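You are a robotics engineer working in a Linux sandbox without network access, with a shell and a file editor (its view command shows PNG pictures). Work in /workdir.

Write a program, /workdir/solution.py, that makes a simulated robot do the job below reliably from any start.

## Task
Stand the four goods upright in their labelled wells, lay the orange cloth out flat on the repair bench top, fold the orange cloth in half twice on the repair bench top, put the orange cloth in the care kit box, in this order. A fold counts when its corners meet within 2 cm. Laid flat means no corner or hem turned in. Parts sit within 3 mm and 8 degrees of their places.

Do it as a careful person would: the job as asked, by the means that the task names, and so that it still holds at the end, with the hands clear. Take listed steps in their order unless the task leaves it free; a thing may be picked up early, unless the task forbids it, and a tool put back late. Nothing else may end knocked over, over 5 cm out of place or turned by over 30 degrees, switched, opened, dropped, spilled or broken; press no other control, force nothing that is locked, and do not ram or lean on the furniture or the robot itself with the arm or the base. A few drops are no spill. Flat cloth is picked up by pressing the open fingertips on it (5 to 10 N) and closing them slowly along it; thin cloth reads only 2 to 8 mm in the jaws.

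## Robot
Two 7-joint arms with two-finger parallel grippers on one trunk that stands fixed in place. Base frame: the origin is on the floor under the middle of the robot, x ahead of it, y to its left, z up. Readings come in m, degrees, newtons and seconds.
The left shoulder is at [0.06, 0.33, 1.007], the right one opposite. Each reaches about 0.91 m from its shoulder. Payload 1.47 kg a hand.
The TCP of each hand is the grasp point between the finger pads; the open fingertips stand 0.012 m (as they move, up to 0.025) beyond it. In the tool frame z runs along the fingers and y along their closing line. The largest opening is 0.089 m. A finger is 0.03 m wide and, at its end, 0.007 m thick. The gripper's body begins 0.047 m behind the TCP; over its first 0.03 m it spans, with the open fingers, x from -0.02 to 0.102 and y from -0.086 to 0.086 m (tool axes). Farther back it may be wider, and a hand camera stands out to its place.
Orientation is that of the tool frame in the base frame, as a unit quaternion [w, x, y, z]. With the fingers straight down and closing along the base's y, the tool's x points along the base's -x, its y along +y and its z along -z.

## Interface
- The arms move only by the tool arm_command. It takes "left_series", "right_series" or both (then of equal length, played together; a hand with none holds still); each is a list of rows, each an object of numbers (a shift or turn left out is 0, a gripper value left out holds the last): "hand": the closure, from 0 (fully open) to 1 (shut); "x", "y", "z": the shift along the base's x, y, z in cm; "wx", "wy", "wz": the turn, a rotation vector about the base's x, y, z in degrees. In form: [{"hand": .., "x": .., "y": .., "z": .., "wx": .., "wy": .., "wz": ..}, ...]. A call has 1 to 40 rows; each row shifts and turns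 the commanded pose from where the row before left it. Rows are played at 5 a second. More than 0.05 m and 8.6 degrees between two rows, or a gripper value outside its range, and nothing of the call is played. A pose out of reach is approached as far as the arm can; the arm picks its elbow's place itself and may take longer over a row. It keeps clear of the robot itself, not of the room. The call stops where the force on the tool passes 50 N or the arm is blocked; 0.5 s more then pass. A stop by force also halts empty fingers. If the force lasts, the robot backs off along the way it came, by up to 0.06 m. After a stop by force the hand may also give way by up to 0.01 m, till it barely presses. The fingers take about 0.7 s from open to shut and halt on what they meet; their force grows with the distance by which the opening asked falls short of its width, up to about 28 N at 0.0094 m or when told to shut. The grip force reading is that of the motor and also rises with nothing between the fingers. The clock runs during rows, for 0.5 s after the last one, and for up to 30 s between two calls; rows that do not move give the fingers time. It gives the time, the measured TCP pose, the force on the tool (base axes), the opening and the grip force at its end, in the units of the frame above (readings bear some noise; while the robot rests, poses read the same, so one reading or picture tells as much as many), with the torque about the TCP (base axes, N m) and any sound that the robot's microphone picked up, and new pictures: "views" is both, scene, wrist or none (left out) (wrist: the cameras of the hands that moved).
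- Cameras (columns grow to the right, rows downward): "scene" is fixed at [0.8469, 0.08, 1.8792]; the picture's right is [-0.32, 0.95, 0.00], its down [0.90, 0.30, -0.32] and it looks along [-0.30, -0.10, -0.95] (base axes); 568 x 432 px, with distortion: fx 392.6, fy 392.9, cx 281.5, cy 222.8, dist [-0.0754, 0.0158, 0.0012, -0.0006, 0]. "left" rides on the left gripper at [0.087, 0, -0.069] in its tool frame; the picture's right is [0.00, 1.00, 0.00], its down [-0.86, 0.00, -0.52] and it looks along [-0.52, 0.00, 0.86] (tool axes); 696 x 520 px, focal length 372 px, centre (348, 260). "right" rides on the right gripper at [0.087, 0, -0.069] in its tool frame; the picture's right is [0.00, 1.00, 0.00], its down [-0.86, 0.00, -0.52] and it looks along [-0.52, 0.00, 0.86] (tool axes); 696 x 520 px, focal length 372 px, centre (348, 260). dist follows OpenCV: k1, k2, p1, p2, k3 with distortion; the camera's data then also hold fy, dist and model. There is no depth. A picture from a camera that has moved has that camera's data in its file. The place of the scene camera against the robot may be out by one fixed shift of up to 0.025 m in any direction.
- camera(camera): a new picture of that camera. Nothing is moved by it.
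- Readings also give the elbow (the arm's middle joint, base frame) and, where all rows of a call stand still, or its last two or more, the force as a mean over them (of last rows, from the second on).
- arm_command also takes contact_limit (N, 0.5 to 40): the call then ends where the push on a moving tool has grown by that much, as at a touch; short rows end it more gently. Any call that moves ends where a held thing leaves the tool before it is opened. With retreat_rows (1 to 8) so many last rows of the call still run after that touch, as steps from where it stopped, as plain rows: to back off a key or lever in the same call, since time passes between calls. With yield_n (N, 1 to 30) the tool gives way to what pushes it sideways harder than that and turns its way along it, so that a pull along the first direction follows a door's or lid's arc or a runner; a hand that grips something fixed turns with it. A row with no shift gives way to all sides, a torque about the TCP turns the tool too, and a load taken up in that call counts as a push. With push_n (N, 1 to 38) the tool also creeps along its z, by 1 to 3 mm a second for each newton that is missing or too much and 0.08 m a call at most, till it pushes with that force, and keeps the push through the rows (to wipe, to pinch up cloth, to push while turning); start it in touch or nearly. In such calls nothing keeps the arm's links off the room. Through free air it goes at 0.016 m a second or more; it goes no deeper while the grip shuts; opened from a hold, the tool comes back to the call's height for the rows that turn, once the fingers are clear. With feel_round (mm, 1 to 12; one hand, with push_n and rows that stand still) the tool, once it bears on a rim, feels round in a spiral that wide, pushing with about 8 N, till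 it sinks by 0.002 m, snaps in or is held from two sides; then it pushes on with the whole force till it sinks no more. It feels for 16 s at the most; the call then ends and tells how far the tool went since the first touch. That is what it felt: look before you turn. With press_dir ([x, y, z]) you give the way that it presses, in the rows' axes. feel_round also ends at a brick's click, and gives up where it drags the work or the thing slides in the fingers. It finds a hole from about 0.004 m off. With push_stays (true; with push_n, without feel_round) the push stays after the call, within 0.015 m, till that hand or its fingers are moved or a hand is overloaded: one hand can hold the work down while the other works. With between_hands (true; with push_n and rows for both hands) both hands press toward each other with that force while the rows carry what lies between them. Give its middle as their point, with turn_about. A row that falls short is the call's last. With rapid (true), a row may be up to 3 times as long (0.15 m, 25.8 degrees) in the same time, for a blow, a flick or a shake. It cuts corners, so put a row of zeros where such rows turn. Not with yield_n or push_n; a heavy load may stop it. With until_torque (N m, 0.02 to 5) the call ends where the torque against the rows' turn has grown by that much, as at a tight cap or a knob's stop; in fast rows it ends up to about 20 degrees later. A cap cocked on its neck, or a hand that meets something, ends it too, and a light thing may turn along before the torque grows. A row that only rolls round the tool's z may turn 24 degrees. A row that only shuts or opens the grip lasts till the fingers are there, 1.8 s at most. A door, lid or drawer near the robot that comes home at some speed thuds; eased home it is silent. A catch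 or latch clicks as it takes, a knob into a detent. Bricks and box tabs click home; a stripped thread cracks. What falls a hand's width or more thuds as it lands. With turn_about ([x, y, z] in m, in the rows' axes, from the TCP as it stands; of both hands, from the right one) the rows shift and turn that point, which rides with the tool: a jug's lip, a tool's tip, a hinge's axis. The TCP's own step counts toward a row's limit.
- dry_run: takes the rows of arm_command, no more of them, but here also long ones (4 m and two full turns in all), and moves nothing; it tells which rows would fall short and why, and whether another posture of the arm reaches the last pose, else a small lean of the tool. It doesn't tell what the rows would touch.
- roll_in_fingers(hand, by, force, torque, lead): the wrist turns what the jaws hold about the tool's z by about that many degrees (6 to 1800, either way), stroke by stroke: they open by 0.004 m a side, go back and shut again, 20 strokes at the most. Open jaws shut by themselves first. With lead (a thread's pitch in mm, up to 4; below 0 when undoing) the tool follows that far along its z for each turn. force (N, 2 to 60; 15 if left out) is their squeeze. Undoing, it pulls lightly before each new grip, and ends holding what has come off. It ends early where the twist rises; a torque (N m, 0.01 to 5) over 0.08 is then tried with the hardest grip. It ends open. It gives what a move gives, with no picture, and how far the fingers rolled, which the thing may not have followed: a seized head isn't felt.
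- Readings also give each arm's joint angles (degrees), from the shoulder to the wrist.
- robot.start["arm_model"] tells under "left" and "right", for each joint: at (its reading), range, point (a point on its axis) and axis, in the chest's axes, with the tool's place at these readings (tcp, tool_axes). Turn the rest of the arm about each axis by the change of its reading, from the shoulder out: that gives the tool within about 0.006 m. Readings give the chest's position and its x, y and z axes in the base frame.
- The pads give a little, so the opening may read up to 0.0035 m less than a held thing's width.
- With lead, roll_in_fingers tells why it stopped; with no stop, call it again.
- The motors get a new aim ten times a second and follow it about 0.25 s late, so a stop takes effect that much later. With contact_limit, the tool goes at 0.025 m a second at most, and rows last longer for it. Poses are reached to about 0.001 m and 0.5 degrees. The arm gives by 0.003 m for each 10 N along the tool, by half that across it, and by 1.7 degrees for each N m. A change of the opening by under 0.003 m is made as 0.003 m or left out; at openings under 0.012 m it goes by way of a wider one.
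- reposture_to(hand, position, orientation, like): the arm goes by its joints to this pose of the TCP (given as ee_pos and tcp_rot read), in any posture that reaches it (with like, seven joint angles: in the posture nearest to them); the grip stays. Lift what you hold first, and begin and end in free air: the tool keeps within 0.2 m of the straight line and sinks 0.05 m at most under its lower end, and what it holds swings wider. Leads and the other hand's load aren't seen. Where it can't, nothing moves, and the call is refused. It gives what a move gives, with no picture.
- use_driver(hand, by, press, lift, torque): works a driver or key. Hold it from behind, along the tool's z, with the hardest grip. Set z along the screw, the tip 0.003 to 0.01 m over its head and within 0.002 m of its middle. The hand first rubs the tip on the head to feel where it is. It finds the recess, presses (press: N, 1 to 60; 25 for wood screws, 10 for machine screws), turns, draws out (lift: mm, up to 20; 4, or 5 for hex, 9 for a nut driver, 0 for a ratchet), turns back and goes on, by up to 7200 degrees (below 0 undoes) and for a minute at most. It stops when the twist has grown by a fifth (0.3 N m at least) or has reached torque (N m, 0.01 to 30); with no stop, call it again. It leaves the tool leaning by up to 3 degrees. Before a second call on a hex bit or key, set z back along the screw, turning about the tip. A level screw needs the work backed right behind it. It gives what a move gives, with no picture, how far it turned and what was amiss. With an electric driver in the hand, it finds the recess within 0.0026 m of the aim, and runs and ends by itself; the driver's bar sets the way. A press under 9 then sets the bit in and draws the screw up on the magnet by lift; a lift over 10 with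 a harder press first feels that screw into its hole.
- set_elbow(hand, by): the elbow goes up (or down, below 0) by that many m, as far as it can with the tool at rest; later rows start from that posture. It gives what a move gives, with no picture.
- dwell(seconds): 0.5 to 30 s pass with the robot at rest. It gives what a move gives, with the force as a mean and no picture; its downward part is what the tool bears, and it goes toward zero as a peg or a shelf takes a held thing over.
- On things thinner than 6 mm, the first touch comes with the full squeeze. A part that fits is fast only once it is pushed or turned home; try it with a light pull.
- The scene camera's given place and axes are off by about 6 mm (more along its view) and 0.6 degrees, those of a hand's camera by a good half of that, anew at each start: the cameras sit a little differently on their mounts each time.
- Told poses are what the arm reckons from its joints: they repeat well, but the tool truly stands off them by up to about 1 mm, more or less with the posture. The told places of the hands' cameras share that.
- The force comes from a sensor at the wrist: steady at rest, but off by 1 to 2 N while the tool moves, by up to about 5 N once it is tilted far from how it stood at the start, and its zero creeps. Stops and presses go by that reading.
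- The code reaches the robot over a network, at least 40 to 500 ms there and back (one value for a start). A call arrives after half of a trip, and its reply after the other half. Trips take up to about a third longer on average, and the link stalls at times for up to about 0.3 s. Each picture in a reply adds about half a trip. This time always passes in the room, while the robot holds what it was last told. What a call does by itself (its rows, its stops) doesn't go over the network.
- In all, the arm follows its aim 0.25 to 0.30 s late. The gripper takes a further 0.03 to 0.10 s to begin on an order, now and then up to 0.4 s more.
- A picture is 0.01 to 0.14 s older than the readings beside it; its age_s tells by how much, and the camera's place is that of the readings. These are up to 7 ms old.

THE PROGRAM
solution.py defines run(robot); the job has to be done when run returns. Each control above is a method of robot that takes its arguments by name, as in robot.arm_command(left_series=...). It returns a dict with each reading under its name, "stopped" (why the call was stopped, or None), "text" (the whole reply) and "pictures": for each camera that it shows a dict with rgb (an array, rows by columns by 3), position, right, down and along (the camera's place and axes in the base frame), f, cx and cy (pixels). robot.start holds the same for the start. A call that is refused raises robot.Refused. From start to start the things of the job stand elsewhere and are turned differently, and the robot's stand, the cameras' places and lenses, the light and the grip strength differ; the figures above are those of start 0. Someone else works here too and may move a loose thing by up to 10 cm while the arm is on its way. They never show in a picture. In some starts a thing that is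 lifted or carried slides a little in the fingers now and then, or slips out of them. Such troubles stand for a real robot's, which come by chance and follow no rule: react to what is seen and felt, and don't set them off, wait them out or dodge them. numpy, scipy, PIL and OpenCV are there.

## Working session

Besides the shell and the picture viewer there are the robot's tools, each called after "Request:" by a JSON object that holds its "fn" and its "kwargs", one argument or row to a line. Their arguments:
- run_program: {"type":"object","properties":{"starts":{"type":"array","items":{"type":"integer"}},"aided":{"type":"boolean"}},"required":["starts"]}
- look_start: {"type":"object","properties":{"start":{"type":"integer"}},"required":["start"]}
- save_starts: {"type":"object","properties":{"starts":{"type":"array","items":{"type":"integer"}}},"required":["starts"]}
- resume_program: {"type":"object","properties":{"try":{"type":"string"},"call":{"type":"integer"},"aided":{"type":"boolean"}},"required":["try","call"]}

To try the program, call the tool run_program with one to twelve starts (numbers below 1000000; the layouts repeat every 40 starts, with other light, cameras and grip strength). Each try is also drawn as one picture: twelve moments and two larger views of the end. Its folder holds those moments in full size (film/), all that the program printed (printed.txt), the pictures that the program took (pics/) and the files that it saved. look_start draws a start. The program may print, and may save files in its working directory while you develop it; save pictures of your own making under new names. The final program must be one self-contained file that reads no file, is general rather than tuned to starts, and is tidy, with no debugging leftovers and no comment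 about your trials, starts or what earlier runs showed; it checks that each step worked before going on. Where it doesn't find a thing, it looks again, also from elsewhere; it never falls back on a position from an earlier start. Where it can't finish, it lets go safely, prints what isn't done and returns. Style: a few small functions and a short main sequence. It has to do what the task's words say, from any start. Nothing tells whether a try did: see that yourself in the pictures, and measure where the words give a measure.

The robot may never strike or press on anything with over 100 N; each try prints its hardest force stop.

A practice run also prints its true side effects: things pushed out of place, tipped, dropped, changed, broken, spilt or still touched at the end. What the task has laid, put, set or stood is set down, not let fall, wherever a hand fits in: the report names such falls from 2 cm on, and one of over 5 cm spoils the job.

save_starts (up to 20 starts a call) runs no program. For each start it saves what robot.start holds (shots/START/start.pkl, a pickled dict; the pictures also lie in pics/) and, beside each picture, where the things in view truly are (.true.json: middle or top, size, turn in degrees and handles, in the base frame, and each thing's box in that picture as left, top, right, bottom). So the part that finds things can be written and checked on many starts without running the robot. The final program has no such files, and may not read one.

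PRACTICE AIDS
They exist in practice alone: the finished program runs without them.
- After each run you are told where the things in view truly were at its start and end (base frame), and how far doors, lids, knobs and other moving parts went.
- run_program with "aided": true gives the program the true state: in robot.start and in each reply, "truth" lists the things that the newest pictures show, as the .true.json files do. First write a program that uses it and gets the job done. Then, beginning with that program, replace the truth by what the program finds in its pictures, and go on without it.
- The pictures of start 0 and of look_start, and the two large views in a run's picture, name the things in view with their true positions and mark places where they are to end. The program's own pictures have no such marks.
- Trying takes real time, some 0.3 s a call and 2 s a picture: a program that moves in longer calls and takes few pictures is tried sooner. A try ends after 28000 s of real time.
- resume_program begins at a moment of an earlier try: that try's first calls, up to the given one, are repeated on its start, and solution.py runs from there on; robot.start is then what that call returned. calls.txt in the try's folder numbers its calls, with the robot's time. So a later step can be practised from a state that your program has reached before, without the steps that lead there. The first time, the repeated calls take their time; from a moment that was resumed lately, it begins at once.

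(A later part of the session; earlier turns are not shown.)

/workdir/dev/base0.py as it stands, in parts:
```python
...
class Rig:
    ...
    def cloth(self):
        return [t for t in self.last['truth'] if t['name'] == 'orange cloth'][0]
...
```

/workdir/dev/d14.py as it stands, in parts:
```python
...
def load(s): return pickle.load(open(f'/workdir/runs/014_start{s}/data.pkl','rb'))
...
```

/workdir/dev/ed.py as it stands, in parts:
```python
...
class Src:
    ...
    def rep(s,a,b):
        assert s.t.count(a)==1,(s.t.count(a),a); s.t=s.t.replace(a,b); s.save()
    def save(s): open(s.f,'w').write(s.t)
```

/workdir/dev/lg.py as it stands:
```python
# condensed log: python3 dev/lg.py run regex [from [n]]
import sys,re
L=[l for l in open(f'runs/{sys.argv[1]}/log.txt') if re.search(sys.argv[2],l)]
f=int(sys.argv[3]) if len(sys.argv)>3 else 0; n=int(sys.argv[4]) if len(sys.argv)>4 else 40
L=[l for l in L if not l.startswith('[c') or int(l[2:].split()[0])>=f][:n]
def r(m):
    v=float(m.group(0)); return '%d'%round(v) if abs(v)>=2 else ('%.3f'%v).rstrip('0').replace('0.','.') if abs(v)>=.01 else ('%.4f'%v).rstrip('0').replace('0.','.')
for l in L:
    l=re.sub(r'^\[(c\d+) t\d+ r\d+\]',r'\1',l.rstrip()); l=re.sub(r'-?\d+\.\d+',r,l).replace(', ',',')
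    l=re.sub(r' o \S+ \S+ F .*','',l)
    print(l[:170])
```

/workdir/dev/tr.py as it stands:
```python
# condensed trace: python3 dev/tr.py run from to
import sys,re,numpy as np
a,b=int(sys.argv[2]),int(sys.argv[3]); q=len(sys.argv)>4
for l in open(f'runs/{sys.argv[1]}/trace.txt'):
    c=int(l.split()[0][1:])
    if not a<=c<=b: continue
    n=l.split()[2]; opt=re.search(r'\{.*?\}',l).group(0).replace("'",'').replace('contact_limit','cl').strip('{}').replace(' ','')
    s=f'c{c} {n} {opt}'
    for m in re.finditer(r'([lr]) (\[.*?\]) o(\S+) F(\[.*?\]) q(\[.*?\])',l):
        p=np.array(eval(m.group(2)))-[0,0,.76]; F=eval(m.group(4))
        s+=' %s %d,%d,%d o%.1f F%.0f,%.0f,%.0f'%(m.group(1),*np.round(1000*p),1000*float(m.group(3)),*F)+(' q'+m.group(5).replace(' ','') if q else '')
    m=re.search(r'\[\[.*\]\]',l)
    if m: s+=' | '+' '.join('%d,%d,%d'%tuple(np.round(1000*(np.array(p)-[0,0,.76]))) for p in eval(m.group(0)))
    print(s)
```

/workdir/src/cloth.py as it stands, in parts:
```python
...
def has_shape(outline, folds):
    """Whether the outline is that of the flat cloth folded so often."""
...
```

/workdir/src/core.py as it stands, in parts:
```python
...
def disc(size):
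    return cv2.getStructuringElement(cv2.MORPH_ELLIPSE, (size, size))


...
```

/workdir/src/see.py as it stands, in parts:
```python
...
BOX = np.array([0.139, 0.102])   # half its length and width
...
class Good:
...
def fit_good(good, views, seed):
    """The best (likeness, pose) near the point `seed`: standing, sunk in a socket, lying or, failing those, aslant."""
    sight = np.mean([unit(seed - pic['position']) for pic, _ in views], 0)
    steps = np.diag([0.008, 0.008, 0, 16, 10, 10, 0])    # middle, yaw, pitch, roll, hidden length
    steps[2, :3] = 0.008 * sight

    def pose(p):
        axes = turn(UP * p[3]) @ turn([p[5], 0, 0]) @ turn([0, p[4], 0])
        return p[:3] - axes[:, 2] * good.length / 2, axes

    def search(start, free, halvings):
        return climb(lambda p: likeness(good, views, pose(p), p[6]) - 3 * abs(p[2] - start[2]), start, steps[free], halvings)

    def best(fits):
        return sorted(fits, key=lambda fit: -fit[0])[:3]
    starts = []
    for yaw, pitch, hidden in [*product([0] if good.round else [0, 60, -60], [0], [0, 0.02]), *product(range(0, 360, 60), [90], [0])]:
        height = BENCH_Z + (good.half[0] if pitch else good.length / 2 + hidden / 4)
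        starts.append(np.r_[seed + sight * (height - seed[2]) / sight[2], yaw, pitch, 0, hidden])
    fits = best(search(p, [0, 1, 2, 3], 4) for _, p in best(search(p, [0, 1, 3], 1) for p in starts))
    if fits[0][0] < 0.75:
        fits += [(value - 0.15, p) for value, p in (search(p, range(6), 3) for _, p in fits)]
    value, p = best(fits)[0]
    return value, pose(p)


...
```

View /workdir/v/m.png

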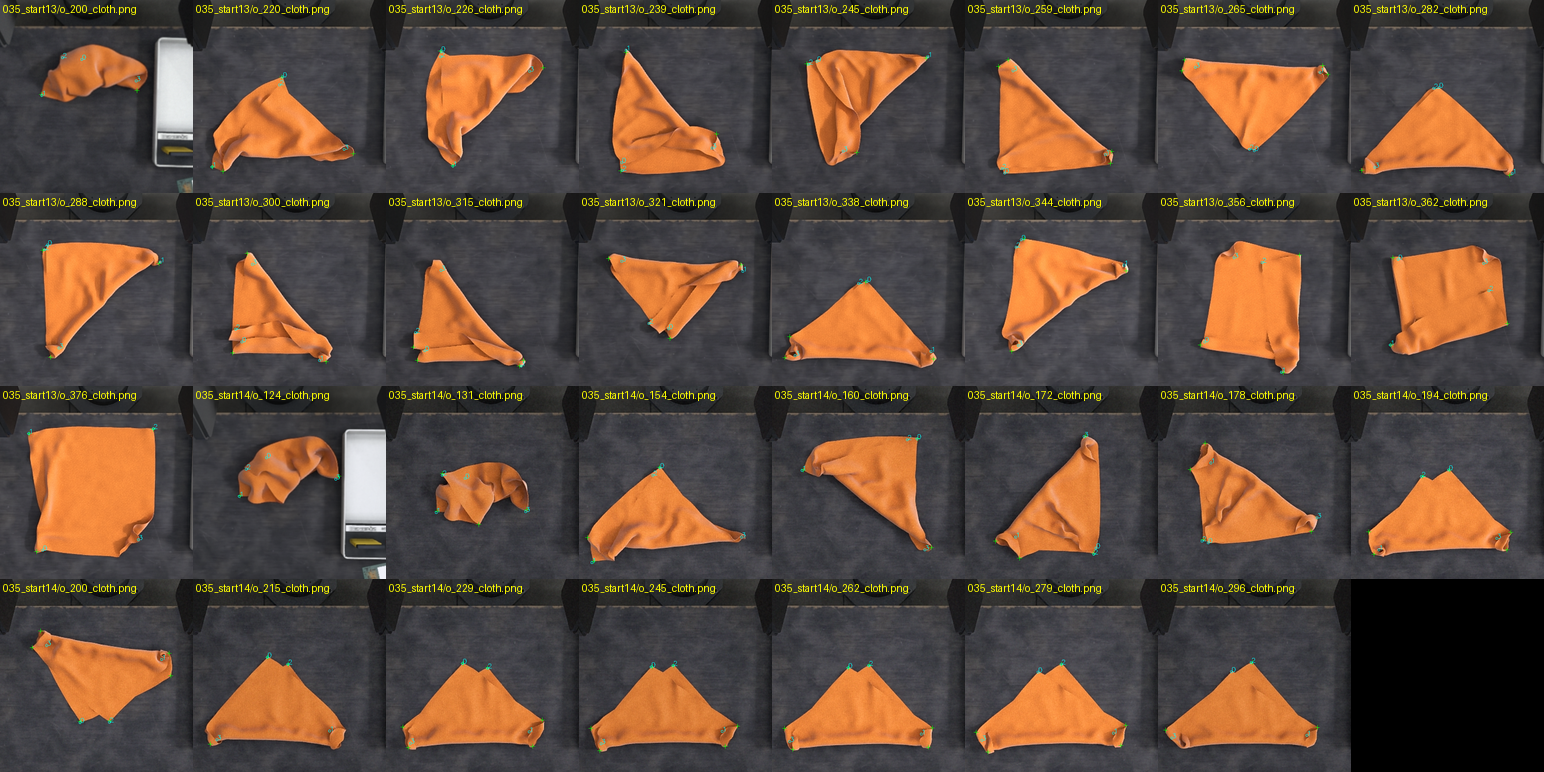

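```bash
cd /workdir
for s in 12 15; do echo == $s; python3 dev/lg.py 035_start$s 'MOVE|TROUBLE|STOP(?!.*as was asked)|NOTE|released|touch|felt|sees (spray|brush)' 0 60| cut -c1-160; done; echo; python3 dev/lg.py 035_start13 'MOVE|TROUBLE|STOP(?!.*as was asked)|NOTE|released|untw' 0 60| cut -c1-160
```

```text
== 12
c19 r sees spray .85 tilt 90 err [1.3,-1.2,1.1] true [.578,-.021,.774] tilt 90
c19 r sees brush .78 tilt 0 err [.2,.6,-1.] true [.619,-.171,.815] tilt 0
c24 MOVE tube left pick [.559,-.22,.83] -26 [13,-7] to [.751,.413,.764] 5 [15,1.34]
c31 touch tube .86 tilt 0 err [-.9,-.3,-3] true [.752,.414,.805] tilt 0 WELL [2,.1,.]
c37 released tube .72 tilt 0 err [.,-.3,-2] true [.751,.414,.805] tilt 0 WELL [1.,.1,.]
c43 l sees brush .81 tilt 0 err [-.6,-.,-2] true [.619,-.171,.815] tilt 0
c43 MOVE brush left pick [.616,-.169,.824] -38 [12,-9] to [.751,.376,.764] 90 [-.082,15]
c50 touch brush .81 tilt 0 err [-.3,-.,-1.8] true [.751,.375,.813] tilt 1 WELL [1.,-1.2,-.]
c56 l sees brush .86 tilt 0 err [-.7,-.2,-1.4] true [.751,.375,.813] tilt 0
c56 released brush .86 tilt 0 err [-.7,-.2,-1.4] true [.751,.375,.813] tilt 0 WELL [1.,-1.2,-.]
c62 MOVE squeegee left pick [.584,-.23,.829] -25 [41,-19] to [.751,.317,.764] .125 [45,.098]
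c69 touch squeegee .88 tilt 0 err [-.7,.1,5] yawerr .1 true [.753,.314,.822] tilt 0 WELL [3,-4,22]
c70 STOP stopped in row 3 (left hand): it sank and bears again,or is held from two sides; the commanded pose
c70 felt squeegee .88 tilt 0 err [-.8,.1,6] yawerr -.2 true [.752,.319,.8] tilt 0 WELL [2,-.3,.]
c76 released squeegee .84 tilt 0 err [-1.,-.3,3] yawerr . true [.752,.319,.8] tilt 0 WELL [2,-.3,.]
c82 l sees spray .59 tilt 90 err [20,-10,.] true [.578,-.021,.774] tilt 90
c82 MOVE spray right pick [.605,-.034,.79] -25 [-27,13] to [.56,-.025,.76] 25 [55,25]
c90 released spray .59 tilt 0 err [-1.,1.,.] true [.561,-.026,.808] tilt 180
c95 l sees spray .44 true [.561,-.026,.808] tilt 180
c127 r sees spray .56 tilt 178 err [-.4,2,-4] true [.561,-.026,.808] tilt 180
c127 TROUBLE stand_goods not in its well: spray
c133 TROUBLE stand_goods not in its well: spray
c139 TROUBLE stand_goods not in its well: spray
c145 TROUBLE stand_goods not in its well: spray
c151 TROUBLE stand_goods not in its well: spray
c157 TROUBLE stand_goods not in its well: spray
== 15
c19 r sees spray .89 tilt 0 err [-1.4,-.2,-1.6] true [.692,-.261,.808] tilt 0
c19 r sees brush .83 tilt 0 err [-.5,.3,-1.] true [.57,-.383,.815] tilt 0
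c24 l sees spray .89 tilt 0 err [.6,1.9,-2] true [.692,-.261,.808] tilt 0
c24 MOVE spray left pick [.686,-.254,.815] -38 [35,-28] to [.75,.31,.764] 15 [43,12]
c31 touch spray .89 tilt 0 err [-1.4,.,-4] true [.752,.309,.812] tilt 0 WELL [2,1.5,.]
c37 l sees spray .88 tilt 0 err [-.4,1.3,-3] true [.752,.309,.812] tilt 0
c37 released spray .88 tilt 0 err [-.4,1.3,-3] true [.752,.309,.812] tilt 0 WELL [2,1.5,.]
c42 MOVE tube left pick [.502,-.347,.824] -54 [21,-28] to [.751,.266,.764] .25 [35,.153]
c49 touch tube .87 tilt 0 err [.3,.1,1.3] true [.751,.266,.805] tilt 0 WELL [1.,1.1,.]
c55 released tube .67 tilt 0 err [-.9,1.1,-1.3] true [.751,.266,.805] tilt 0 WELL [1.,1.1,.]
c61 l sees brush .81 tilt 0 err [.6,1.9,-3] true [.57,-.383,.815] tilt 0
c61 MOVE brush left pick [.565,-.374,.819] -50 [39,-46] to [.751,.229,.764] -5 [60,-5]
c65 STOP stopped in row 23 (left hand): the held thing left the tool; the commanded pose is now the measured
c65 NOTE heard thud
c65 TROUBLE stand_goods stopped in row 23 (left hand): the held thing left the tool; the commanded pose is now the measured one
c90 l sees brush .89 tilt 90 err [-.7,1.6,-1.] true [.859,.093,.767] tilt 89
c95 MOVE squeegee right pick [.564,-.45,.832] 1. [25,.436] to [.76,-.025,.76] -27 [22,-11]
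c102 released squeegee .87 tilt 0 err [-2,1.,.] yawerr 1.1 true [.762,-.026,.796] tilt 0
c107 MOVE squeegee left pick [.758,-.021,.826] -29 [22,-12] to [.75,.172,.764] -. [25,-.]
c114 touch squeegee .89 tilt 0 err [-1.6,.1,9] yawerr .2 true [.753,.17,.8] tilt 0 WELL [2,1.7,.]
c120 released squeegee .85 tilt 0 err [-.4,1.2,1.4] yawerr 1. true [.753,.17,.8] tilt 0 WELL [2,1.7,.]
c122 TROUBLE stand_goods not in its well: brush
c127 TROUBLE stand_goods not in its well: brush
c133 TROUBLE stand_goods not in its well: brush
c139 TROUBLE stand_goods not in its well: brush
c145 TROUBLE stand_goods not in its well: brush

c1 untwist left [-6,-25,-12,127,-4,73,-16]
c2 untwist right [-7,-25,-12,127,-4,73,-17]
c24 MOVE tube left pick [.581,-.153,.823] -44 [18,-17] to [.75,.313,.764] -.062 [25,-.027]
c37 released tube .67 tilt 0 err [.,-.1,-3] true [.751,.314,.805] tilt 0 WELL [1.,.1,.]
c39 untwist left [-7,-25,-12,127,-4,73,-17]
c43 MOVE brush left pick [.583,-.341,.821] -45 [32,-32] to [.75,.276,.764] .062 [45,.049]
c56 released brush .87 tilt 0 err [.4,-.,-3] true [.751,.275,.813] tilt 0 WELL [1.,-1.2,-.]
c58 untwist left [-7,-25,-12,127,-4,73,-17]
c62 MOVE squeegee right pick [.577,-.413,.832] -6 [15,-1.568] to [.735,-.125,.76] -34 [12,-8]
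c69 released squeegee .78 tilt 0 err [-1.,.,.] yawerr . true [.736,-.125,.796] tilt 0
c74 MOVE squeegee left pick [.73,-.121,.825] -34 [29,-20] to [.751,.218,.764] -.062 [35,-.038]
c78 STOP stopped in row 13 (left hand): the held thing left the tool; the commanded pose is now the measured
c78 NOTE heard thud
c78 TROUBLE stand_goods stopped in row 13 (left hand): the held thing left the tool; the commanded pose is now the measured one
c82 untwist left [-7,-25,-12,127,-4,73,-17]
c101 untwist right [-7,-25,-12,127,-4,73,-17]
c109 MOVE squeegee left pick [.737,.087,.822] -14 [44,-11] to [.75,.217,.764] -. [45,-.]
c122 released squeegee .84 tilt 0 err [-.8,-.1,3] yawerr . true [.752,.217,.8] tilt 0 WELL [2,-.3,.]
c124 untwist left [-7,-25,-12,127,-4,73,-17]
c128 MOVE spray right pick [.691,-.277,.786] -3 [.,.] to [.727,-.174,.774] 150 [.,-.]
c135 released spray .91 tilt 90 err [.,.,.] true [.685,-.15,.774] tilt 90
c137 TROUBLE stand_goods it found no way there; nothing moved
c144 untwist right [-7,-25,-12,127,-3,73,-17]
c148 MOVE spray left pick [.676,-.147,.796] -37 [45,-13] to [.75,.356,.764] 95 [4,-45]
c160 released spray .9 tilt 0 err [3,4,.] true [.757,-.029,.808] tilt 0
c165 MOVE spray left pick [.752,-.028,.817] -22 [23,-9] to [.753,.353,.764] -79 [5,-25]
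c183 released spray .86 tilt 0 err [.3,-.4,-3] true [.749,.349,.812] tilt 0 WELL [-.6,.,.]
c185 untwist left [-7,-25,-12,127,-4,73,-17]
c376 TROUBLE fold_and_pack_cloth the cloth does not come flat
```

```bash
cd /workdir && ls runs/035_start12/*.pkl | head -30 | tr '\n' ' '; cat dev/lk.py; python3 - <<'E'
import pickle,numpy as np
from PIL import Image
ims=[]
for f in ['035_start12/look_082.pkl','035_start15/look_090.pkl']:
    d=pickle.load(open('runs/'+f,'rb'))
    ims.append(np.hstack([p['rgb'] for p in d['pics']]))
    print([ (k,v['centre'],v['yaw'],v['tilt']) for k,v in d['truth'].items() if 'brush' in k or 'spray' in k])
Image.fromarray(np.vstack(ims)).save('v/m.png')
E
python3 dev/tr.py 035_start13 148 162 | cut -c1-170
```

```text
runs/035_start12/look_019.pkl runs/035_start12/look_024.pkl runs/035_start12/look_037.pkl runs/035_start12/look_043.pkl runs/035_start12/look_056.pkl runs/035_start12/look_062.pkl runs/035_start12/look_076.pkl runs/035_start12/look_082.pkl runs/035_start12/look_095.pkl runs/035_start12/look_100.pkl runs/035_start12/look_104.pkl runs/035_start12/look_108.pkl runs/035_start12/look_114.pkl runs/035_start12/look_118.pkl runs/035_start12/look_123.pkl runs/035_start12/look_127.pkl # python3 dev/lk.py run/look:name ...  -> crops with colour masks
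import sys,pickle
exec(open('src/core.py').read()); exec(open('src/see.py').read())
ims=[]
for a in sys.argv[1:]:
    f,n=a.split(':'); r,l=f.split('/')
    D=pickle.load(open(f'runs/{r}/look_{l}.pkl','rb')); g=[g for g in the_goods() if n in g.name][0]
    t=[t for k,t in D['truth'].items() if g.name in k][0]
    col=[]
    for p in D['pics']:
        m=colour_mask(p['rgb'],g.colour); u,v=project(p,np.array(t['centre'])).astype(int); S=120
        im=cv2.copyMakeBorder(p['rgb'],S,S,S,S,0)[v:v+2*S,u:u+2*S].copy(); mm=cv2.copyMakeBorder(m,S,S,S,S,0)[v:v+2*S,u:u+2*S].copy()
        cv2.drawContours(im,cv2.findContours(mm,cv2.RETR_LIST,1)[0],-1,(255,0,255),1); col.append(im)
    ims.append(np.vstack(col))
cv2.imwrite('v/m.png',np.hstack(ims)[...,::-1])
[('screen spray', [0.578, -0.021, 0.774], 65.0, 90), ('red dust brush', [0.751, 0.376, 0.813], 13.0, 0)]
[('screen spray', [0.752, 0.31, 0.812], 72.0, 0), ('red dust brush', [0.859, 0.093, 0.767], -166.0, 89), ('cleaning brush', [1.073, -0.435, 0.774], 2.0, 0)]
c149 n8  l 675,-148,152 o44.0 F-1,-1,0 | 545,6,1 627,-85,1 541,-38,13 594,130,1
c150 n5 cl:6 l 676,-147,36 o44.0 F-1,-0,1 | 545,6,1 627,-85,1 541,-38,13 594,130,1
c151 n2  l 676,-147,36 o27.6 F-1,-0,0 | 545,6,1 627,-85,1 541,-38,13 594,130,1
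c152 n30  l 743,379,101 o27.6 F-0,-1,-0 | 545,6,1 627,-85,1 541,-38,13 594,130,1
c154 n2  l 747,375,95 o27.6 F-1,-1,-0 | 545,6,1 627,-85,1 541,-38,13 594,130,1
c155 n2 cl:3 l 747,374,85 o27.6 F-1,-1,0 | 545,6,1 627,-85,1 541,-38,13 594,130,1
c156 n3 push_n:5,feel_round:5,press_dir:[0,0,-1] l 753,373,85 o27.6 F-2,0,5 | 545,6,1 627,-85,1 541,-38,13 594,130,1
c157 n20  l 754,-5,75 o27.6 F-1,-1,-0 | 545,6,1 627,-85,1 541,-38,13 594,130,1
c158 n2 cl:2.5 l 755,-5,60 o27.6 F-0,-1,0 | 545,6,1 627,-85,1 541,-38,13 594,130,1
c159 n2  l 755,-5,60 o43.5 F-0,-1,0 | 545,6,1 627,-85,1 541,-38,13 594,130,1
c160 n6  l 754,-4,153 o43.5 F-1,-1,0 | 545,6,1 627,-85,1 541,-38,13 594,130,1
c161 n18  l 409,460,297 o43.5 F0,-0,0 | 545,6,1 627,-85,1 541,-38,13 594,130,1
c162 n13  l 657,106,148 o88.8 F-0,-1,1 | 545,6,1 627,-85,1 541,-38,13 594,130,1
```

View /workdir/v/m.png

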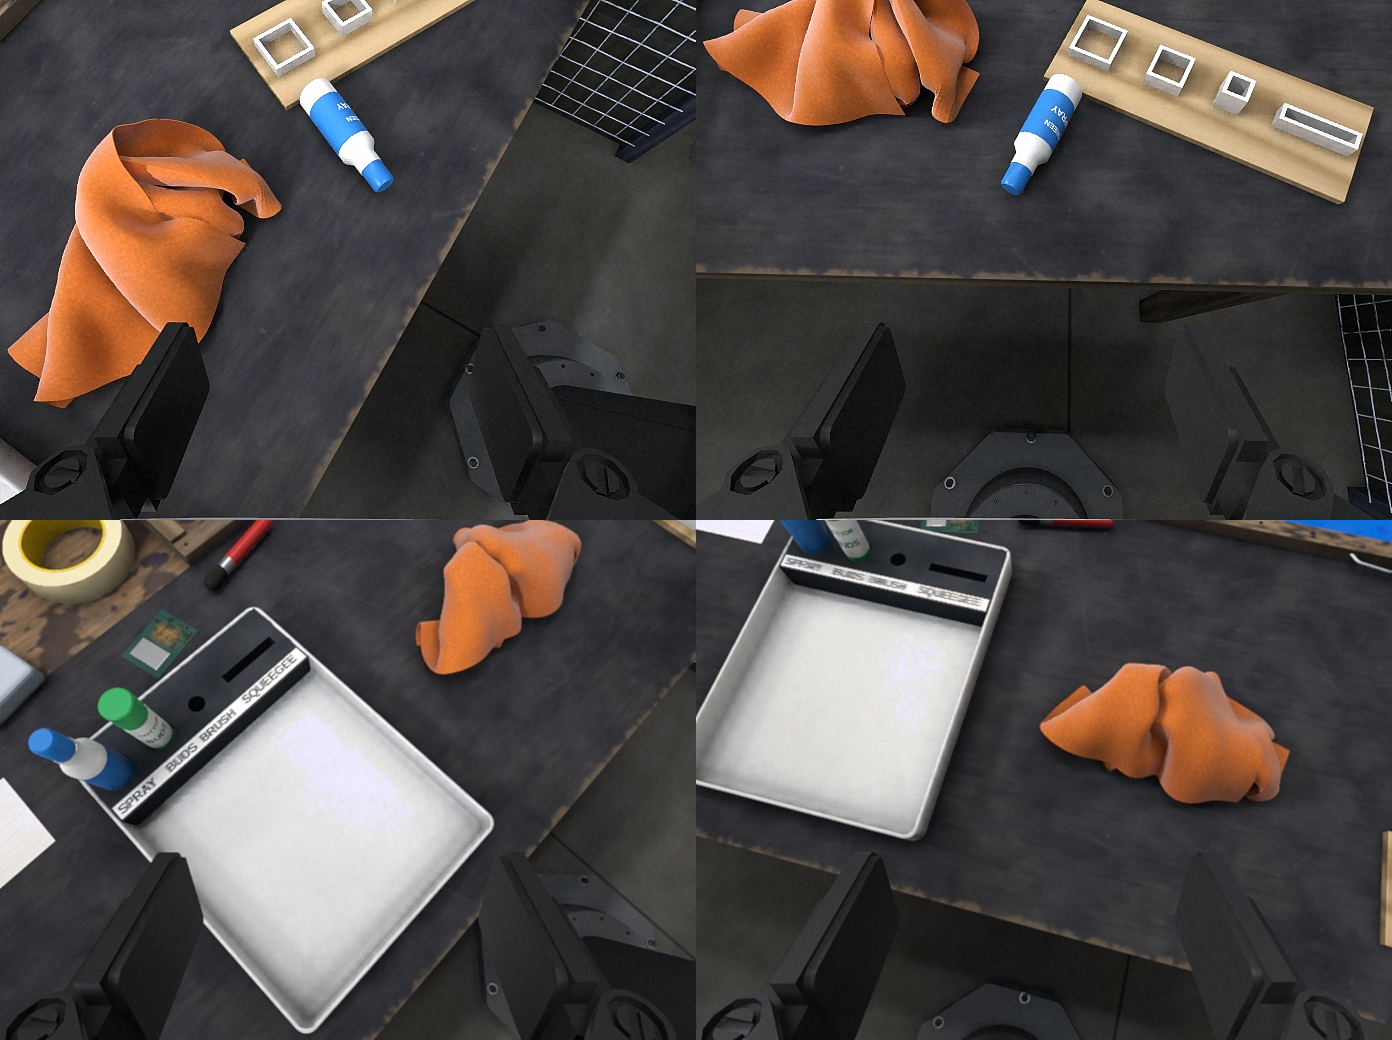

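```bash
cd /workdir && cat dev/e3.py; cat dev/ed.py; for s in 8 9 10 11; do python3 dev/lg.py 035_start$s 'landed|cloth true|there' 100 80| grep -B1 -A1 landed | grep -v '^--' | cut -c1-130; done
```

```text
# offline perception test on look pickles: prints only outliers and a summary
import glob,pickle,sys,time
exec(open('src/core.py').read()); exec(open('src/see.py').read())
np.set_printoptions(precision=1,suppress=True,linewidth=200)
from collections import defaultdict
from multiprocessing import Pool
def one(f):
    cv2.setNumThreads(1)
    D=pickle.load(open(f,'rb')); n=int(f[-7:-4]); out=[]
    for g in the_goods():
        t=[t for k,t in D['truth'].items() if g.name in k][0]
        c=np.array(t['centre']); uv=[project(p,c) for p in D['pics']]
        if not all(abs(u[0]-348)<70 and 30<u[1]<330 for u in uv) or t['call']!=n: continue
        t0=time.time(); p=find_good(g,D['pics']); dt=time.time()-t0
        if p is None: out.append((f,g.name,g.score,None,t['tilt'],0,dt)); continue
        e=1000*(p[0]+p[1][:,2]*g.length/2-c); out.append((f,g.name,g.score,e,t['tilt'],np.degrees(np.arccos(min(1,p[1][2,2]))),dt))
    return out
R=sum(Pool(2).map(one,sorted(sum([glob.glob(f'runs/{a}*/look_*.pkl') for a in sys.argv[1:]],[]))),[])
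S=defaultdict(list)
for f,n,sc,e,tt,et,dt in R:
    if e is None or np.abs(e).max()>5 or abs(tt-et)>4 or sc<0.62: print(f[5:-4],n,'%.2f'%sc,e,tt,round(et))
    if e is not None: S[n].append([100*sc,*np.abs(e),dt])
for n in S: print(n,len(S[n]),np.mean(S[n],0),np.max(S[n],0))
import re
class Src:
    def __init__(s,f): s.f=f; s.t=open(f).read()
    def put(s,name,text):
        m=re.search(r'^(def|class) %s[(:].*?(?=^\n\n|\Z)'%name,s.t,re.S|re.M); assert m,name
        s.t=s.t[:m.start()]+(text.strip('\n')+'\n' if text else '')+s.t[m.end()+(0 if text else 2):]; s.save()
    def rep(s,a,b):
        assert s.t.count(a)==1,(s.t.count(a),a); s.t=s.t.replace(a,b); s.save()
    def save(s): open(s.f,'w').write(s.t)
c174 there [[.455,.062],[.459,-.221],[.744,-.22],[.741,.061]]
c180 landed 743,59,9 750,-226,4 732,-222,44 723,56,36 | tips 723,44,22 730,-202,22 o .0016 .0016
c185 cloth true 743,59,9 751,-226,1 754,-232,1 750,59,11 open .51 top .771
c197 there [[.458,.054],[.455,-.095],[.75,-.087],[.747,.055]]
c203 landed 737,51,35 744,53,1 749,55,1 738,54,36 | tips 737,41,23 736,-72,22 o .0019 .0019
c208 cloth true 761,53,2 744,53,1 748,55,2 764,56,1 open .26 top .775
c176 cloth true 796,64,8 807,-207,1 534,-241,1 506,49,1 open .96 top .773
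c186 landed 482,79,1 487,-204,9 759,-214,31 760,71,30 | tips 761,54,21 759,-198,19 o .0017 .0017
c191 cloth true 482,79,1 487,-204,9 774,-218,4 777,74,1 open 1. top .77
c213 there [[.458,.069],[.458,-.222],[.75,-.223],[.747,.065]]
c219 landed 732,60,38 736,-217,34 753,-225,2 752,67,1 | tips 732,49,22 735,-206,21 o .0017 .0017
c224 cloth true 706,68,3 702,-219,13 753,-225,2 752,67,1 open .47 top .775
c242 there [[.455,.048],[.447,-.088],[.75,-.072],[.74,.066]]
c248 landed 730,19,40 741,10,12 747,59,2 727,65,42 | tips 725,47,22 728,-52,22 o .0024 .0024
c253 cloth true 760,26,3 745,9,3 747,59,1 749,75,1 open .26 top .78
c237 there [[.452,.06],[.458,-.228],[.742,-.214],[.736,.067]]
c243 landed 714,71,37 729,-203,41 740,-212,13 735,68,20 | tips 714,52,23 727,-199,22 o .0015 .0015
c248 cloth true 726,75,12 750,-211,15 740,-213,12 741,71,11 open .5 top .775
c266 there [[.457,.051],[.45,-.094],[.75,-.086],[.737,.06]]
c272 landed 726,48,44 738,63,14 739,55,11 725,60,41 | tips 724,41,22 730,-66,22 o .0021 .0025
c277 cloth true 763,52,10 737,65,12 739,57,10 754,62,16 open .25 top .79
c189 cloth true 800,-180,13 513,-192,1 521,99,1 790,80,23 open .95 top .783
c199 landed 481,-198,1 760,-204,34 758,75,40 496,92,1 | tips 761,58,21 760,-193,20 o .0017 .0017
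c204 cloth true 481,-198,1 777,-212,1 791,81,1 496,92,1 open 1. top .768
c212 there [[.456,.071],[.458,-.21],[.75,-.216],[.747,.073]]
c219 landed 736,-215,42 757,-220,1 748,74,1 728,62,37 | tips 729,51,21 735,-194,22 o .0017 .0017
c224 cloth true 761,-223,6 757,-220,1 748,74,1 750,60,22 open .5 top .782
c236 there [[.458,.058],[.454,-.085],[.756,-.078],[.75,.067]]
c242 landed 751,67,6 749,63,1 738,63,36 739,68,33 | tips 739,49,22 740,-58,23 o .002 .0023
c247 cloth true 751,67,4 749,62,1 764,68,5 765,70,1 open .27 top .78
```

```bash
cd /workdir && python3 - <<'E'
exec(open('dev/ed.py').read())
s=Src('src/see.py')
s.rep("""    if fits[0][0] < 0.75:
""","""    fits = best(fits + [search(fits[0][1] + (0, 0, 0, 180, 0, 0, 0), [0, 1, 2, 3], 4)])
    if fits[0][0] < 0.75:
""")
E
time python3 dev/e3.py 035 031 016
```

```text
016_start13/look_062 squeegee 0.90 [-0.9  0.8  5.9] 0 0
016_start2/look_078 brush 0.80 [ 0.5  0.4 -5.6] 0 0
016_start20/look_089 squeegee 0.91 [ 0.  -0.1  5.4] 0 0
016_start41/look_054 squeegee 0.92 [0.2 1.6 5.5] 0 0
016_start41/look_097 squeegee 0.91 [-0.6  2.2  7. ] 0 0
016_start41/look_120 squeegee 0.85 [ 2.7  7.4 16.6] 90 0
016_start41/look_164 squeegee 0.00 None 90 0
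016_start41/look_237 squeegee 0.00 None 90 0
016_start41/look_316 squeegee 0.15 None 90 0
016_start41/look_390 squeegee 0.00 None 90 0
016_start41/look_455 squeegee 0.64 [ 6.1  8.8 -0.5] 90 90
016_start44/look_024 spray 0.88 [ 1.7  0.5 11.6] 0 0
016_start44/look_056 spray 0.86 [ 2.   0.2 13.5] 90 90
016_start44/look_060 brush 0.81 [ 1.7  0.3 12.5] 0 0
016_start44/look_083 squeegee 0.87 [ 2.6  0.9 18.2] 0 0
016_start44/look_105 squeegee 0.91 [ 1.1  1.3 18.5] 0 0
016_start44/look_127 squeegee 0.91 [ 1.4  1.7 18. ] 0 0
016_start44/look_149 squeegee 0.91 [ 0.3  1.3 17.5] 0 0
016_start44/look_171 squeegee 0.92 [ 1.2  1.5 18.2] 0 0
016_start44/look_193 squeegee 0.91 [ 0.5  1.4 17.9] 0 0
016_start44/look_215 squeegee 0.92 [ 1.   1.  18.8] 0 0
016_start44/look_237 squeegee 0.91 [ 0.1  1.1 18.4] 0 0
016_start44/look_259 squeegee 0.91 [ 0.5  1.4 17.9] 0 0
016_start44/look_281 squeegee 0.92 [ 1.2  1.6 18.4] 0 0
016_start44/look_303 squeegee 0.91 [ 0.4  1.7 18. ] 0 0
016_start44/look_325 squeegee 0.92 [ 0.7  1.5 18.5] 0 0
016_start44/look_347 squeegee 0.91 [ 1.4  1.7 18. ] 0 0
016_start44/look_369 squeegee 0.92 [ 0.4  1.7 19.5] 0 0
016_start44/look_397 squeegee 0.92 [ 0.4  1.6 18.7] 0 0
016_start44/look_419 squeegee 0.91 [ 0.3  1.8 18.8] 0 0
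016_start44/look_441 squeegee 0.91 [ 0.2  1.1 18.3] 0 0
016_start44/look_463 squeegee 0.91 [ 1.2  1.6 18.3] 0 0
016_start44/look_485 squeegee 0.92 [ 1.2  1.3 18.4] 0 0
016_start44/look_507 squeegee 0.92 [ 0.1  1.1 18.3] 0 0
016_start44/look_529 squeegee 0.92 [ 0.1  1.1 19.1] 0 0
016_start44/look_551 squeegee 0.92 [ 0.4  1.1 18.9] 0 0
016_start44/look_573 squeegee 0.92 [ 0.4  1.7 18.9] 0 0
016_start44/look_595 squeegee 0.91 [ 0.9  1.1 17.9] 0 0
016_start44/look_617 squeegee 0.92 [ 0.8  1.6 18.1] 0 0
016_start44/look_639 squeegee 0.92 [ 0.3  1.1 18.4] 0 0
016_start44/look_661 squeegee 0.92 [ 0.6  1.1 18.5] 0 0
016_start44/look_683 squeegee 0.92 [ 0.9  1.6 18.7] 0 0
016_start44/look_711 squeegee 0.92 [ 0.2  1.4 18.3] 0 0
016_start44/look_733 squeegee 0.91 [ 0.6  1.6 18.3] 0 0
016_start44/look_755 squeegee 0.91 [ 0.4  1.7 18.1] 0 0
016_start44/look_777 squeegee 0.92 [ 0.4  1.6 18.7] 0 0
016_start44/look_799 squeegee 0.91 [ 0.4  1.1 17.9] 0 0
016_start44/look_821 squeegee 0.92 [ 0.6  1.2 18.5] 0 0
016_start44/look_843 squeegee 0.91 [ 0.4  1.  17.6] 0 0
016_start44/look_865 squeegee 0.91 [ 0.8  1.6 18.4] 0 0
016_start44/look_887 squeegee 0.91 [ 0.6  1.1 18.5] 0 0
016_start44/look_909 squeegee 0.91 [ 0.1  2.1 18.3] 0 0
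016_start44/look_931 squeegee 0.91 [ 0.1  1.6 18.5] 0 0
016_start44/look_953 squeegee 0.92 [ 1.2  2.1 18.3] 0 0
016_start44/look_975 squeegee 0.92 [ 0.4  1.6 18.7] 0 0
016_start44/look_997 squeegee 0.92 [-0.2  1.6 18.4] 0 0
016_start50/look_132 squeegee 0.92 [-0.4  1.6  5.5] 0 0
016_start6/look_088 squeegee 0.87 [-0.4 -0.6  5.1] 0 0
016_start8/look_019 brush 0.56 [-0.8  1.  -1. ] 0 0
031_start1/look_043 brush 0.78 [ 0.2  1.5 -5.1] 0 0
031_start1/look_094 spray 0.48 None 90 0
031_start1/look_105 spray 0.28 None 90 0
031_start1/look_116 spray 0.30 None 90 0
031_start1/look_127 spray 0.54 [-0.6  1.4 -0.9] 90 90
031_start2/look_073 brush 0.78 [ 0.8  1.6 -5.1] 0 0
031_start2/look_118 squeegee 0.91 [-0.2  1.   5. ] 0 0
031_start6/look_075 squeegee 0.91 [-0.9  0.7  5. ] 0 0
035_start12/look_024 squeegee 0.57 [ 6.3 -1.9 -6. ] 0 0
035_start12/look_095 spray 0.47 None 180 0
035_start12/look_104 spray 0.42 None 180 0
035_start8/look_019 brush 0.58 [-0.3  1.   0.9] 0 0
035_start8/look_062 squeegee 0.89 [-1.4  1.5  5.1] 0 0
spray 78 [89.2  0.6  0.7  2.6  0.2] [93.   2.   2.6 13.5  0.5]
tube 83 [77.7  0.6  0.6  1.5  0.2] [93.6  1.9  2.7  4.   0.3]
brush 71 [83.9  0.6  0.7  2.4  0.2] [93.8  1.8  2.5 12.5  0.2]
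squeegee 119 [89.2  0.8  1.2  8.6  0.2] [94.7  6.3  8.8 19.5  0.3]
real	0m36.147s
user	1m3.505s
sys	0m5.062s
```

```bash
cd /workdir && cat > dev/e6.py <<'E'
import glob,pickle,sys
exec(open('src/core.py').read())
def log(*a): pass
exec(open('src/see.py').read()); exec(open('src/cloth.py').read())
ims=[]
for f in sorted(sum([glob.glob(f'runs/{a}*/o_*.pkl') for a in sys.argv[1:]],[])):
    D=pickle.load(open(f,'rb')); o=D['outline']
    if not (has_shape(o,1) or has_shape(o,2)) or o[:,0].min()<0.5 or 'rgb' not in D: continue
    rgb=cv2.imdecode(D['rgb'],1); m=np.zeros(rgb.shape[:2],np.uint8)
    cv2.fillPoly(m,[np.int32((o-D['low'])[:,::-1]*1000)],1)
    g=np.log(rgb[...,1].astype(np.float32)+1)
    g=cv2.GaussianBlur(g,(0,0),1.3)
    r=cv2.morphologyEx(g,cv2.MORPH_GRADIENT,disc(3))*cv2.erode(m,disc(41))
    x,y,w,h=cv2.boundingRect(m); c=np.array(D['truth']['own_corners'])
    d=np.linalg.norm(c[:,None]-c,axis=2); d=d[d<0.12].max()
    print(f[5:-4],int(1000*d),[int((r>t).sum()) for t in (0.04,0.06,0.08,0.1,0.14)],'%.3f'%np.median(r[r>0]))
    im=np.zeros((170,620,3),np.uint8); im[:h,:w]=rgb[y:y+h,x:x+w][:170,:620]; im[:h,310:310+w]=np.clip(r[y:y+h,x:x+w,None]*2000,0,255)[:170,:310]; ims.append(im)
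while len(ims)%3: ims.append(0*ims[0])
cv2.imwrite('v/m.png',cv2.resize(np.vstack([np.hstack(ims[k:k+3]) for k in range(0,len(ims),3)])[...,::-1],None,fx=.7,fy=.7))
E
python3 dev/e6.py 031 034 035 2>&1 | tail -30
```

```text
031_start3/o_224 22 [1536, 530, 243, 109, 0] 0.012
031_start3/o_249 20 [47, 0, 0, 0, 0] 0.011
031_start5/o_241 51 [1752, 582, 205, 84, 12] 0.011
031_start5/o_266 63 [10, 0, 0, 0, 0] 0.009
031_start5/o_287 61 [4, 3, 1, 1, 0] 0.008
031_start6/o_197 76 [3487, 1801, 1156, 761, 438] 0.013
034_start3/o_023 14 [4, 0, 0, 0, 0] 0.010
034_start3/o_053 17 [379, 185, 105, 63, 28] 0.011
035_start10/o_248 15 [32, 0, 0, 0, 0] 0.011
035_start10/o_277 29 [139, 0, 0, 0, 0] 0.012
035_start10/o_302 15 [55, 2, 0, 0, 0] 0.012
035_start11/o_224 25 [97, 4, 0, 0, 0] 0.010
035_start11/o_247 17 [109, 5, 0, 0, 0] 0.011
035_start11/o_272 23 [308, 162, 23, 0, 0] 0.009
035_start11/o_304 48 [1428, 910, 622, 379, 217] 0.011
035_start8/o_185 7 [7, 0, 0, 0, 0] 0.007
035_start8/o_208 20 [0, 0, 0, 0, 0] 0.008
035_start8/o_233 15 [42, 0, 0, 0, 0] 0.011
035_start9/o_224 52 [1200, 760, 488, 320, 122] 0.009
035_start9/o_253 66 [111, 32, 12, 0, 0] 0.010
035_start9/o_278 59 [338, 34, 0, 0, 0] 0.011
```

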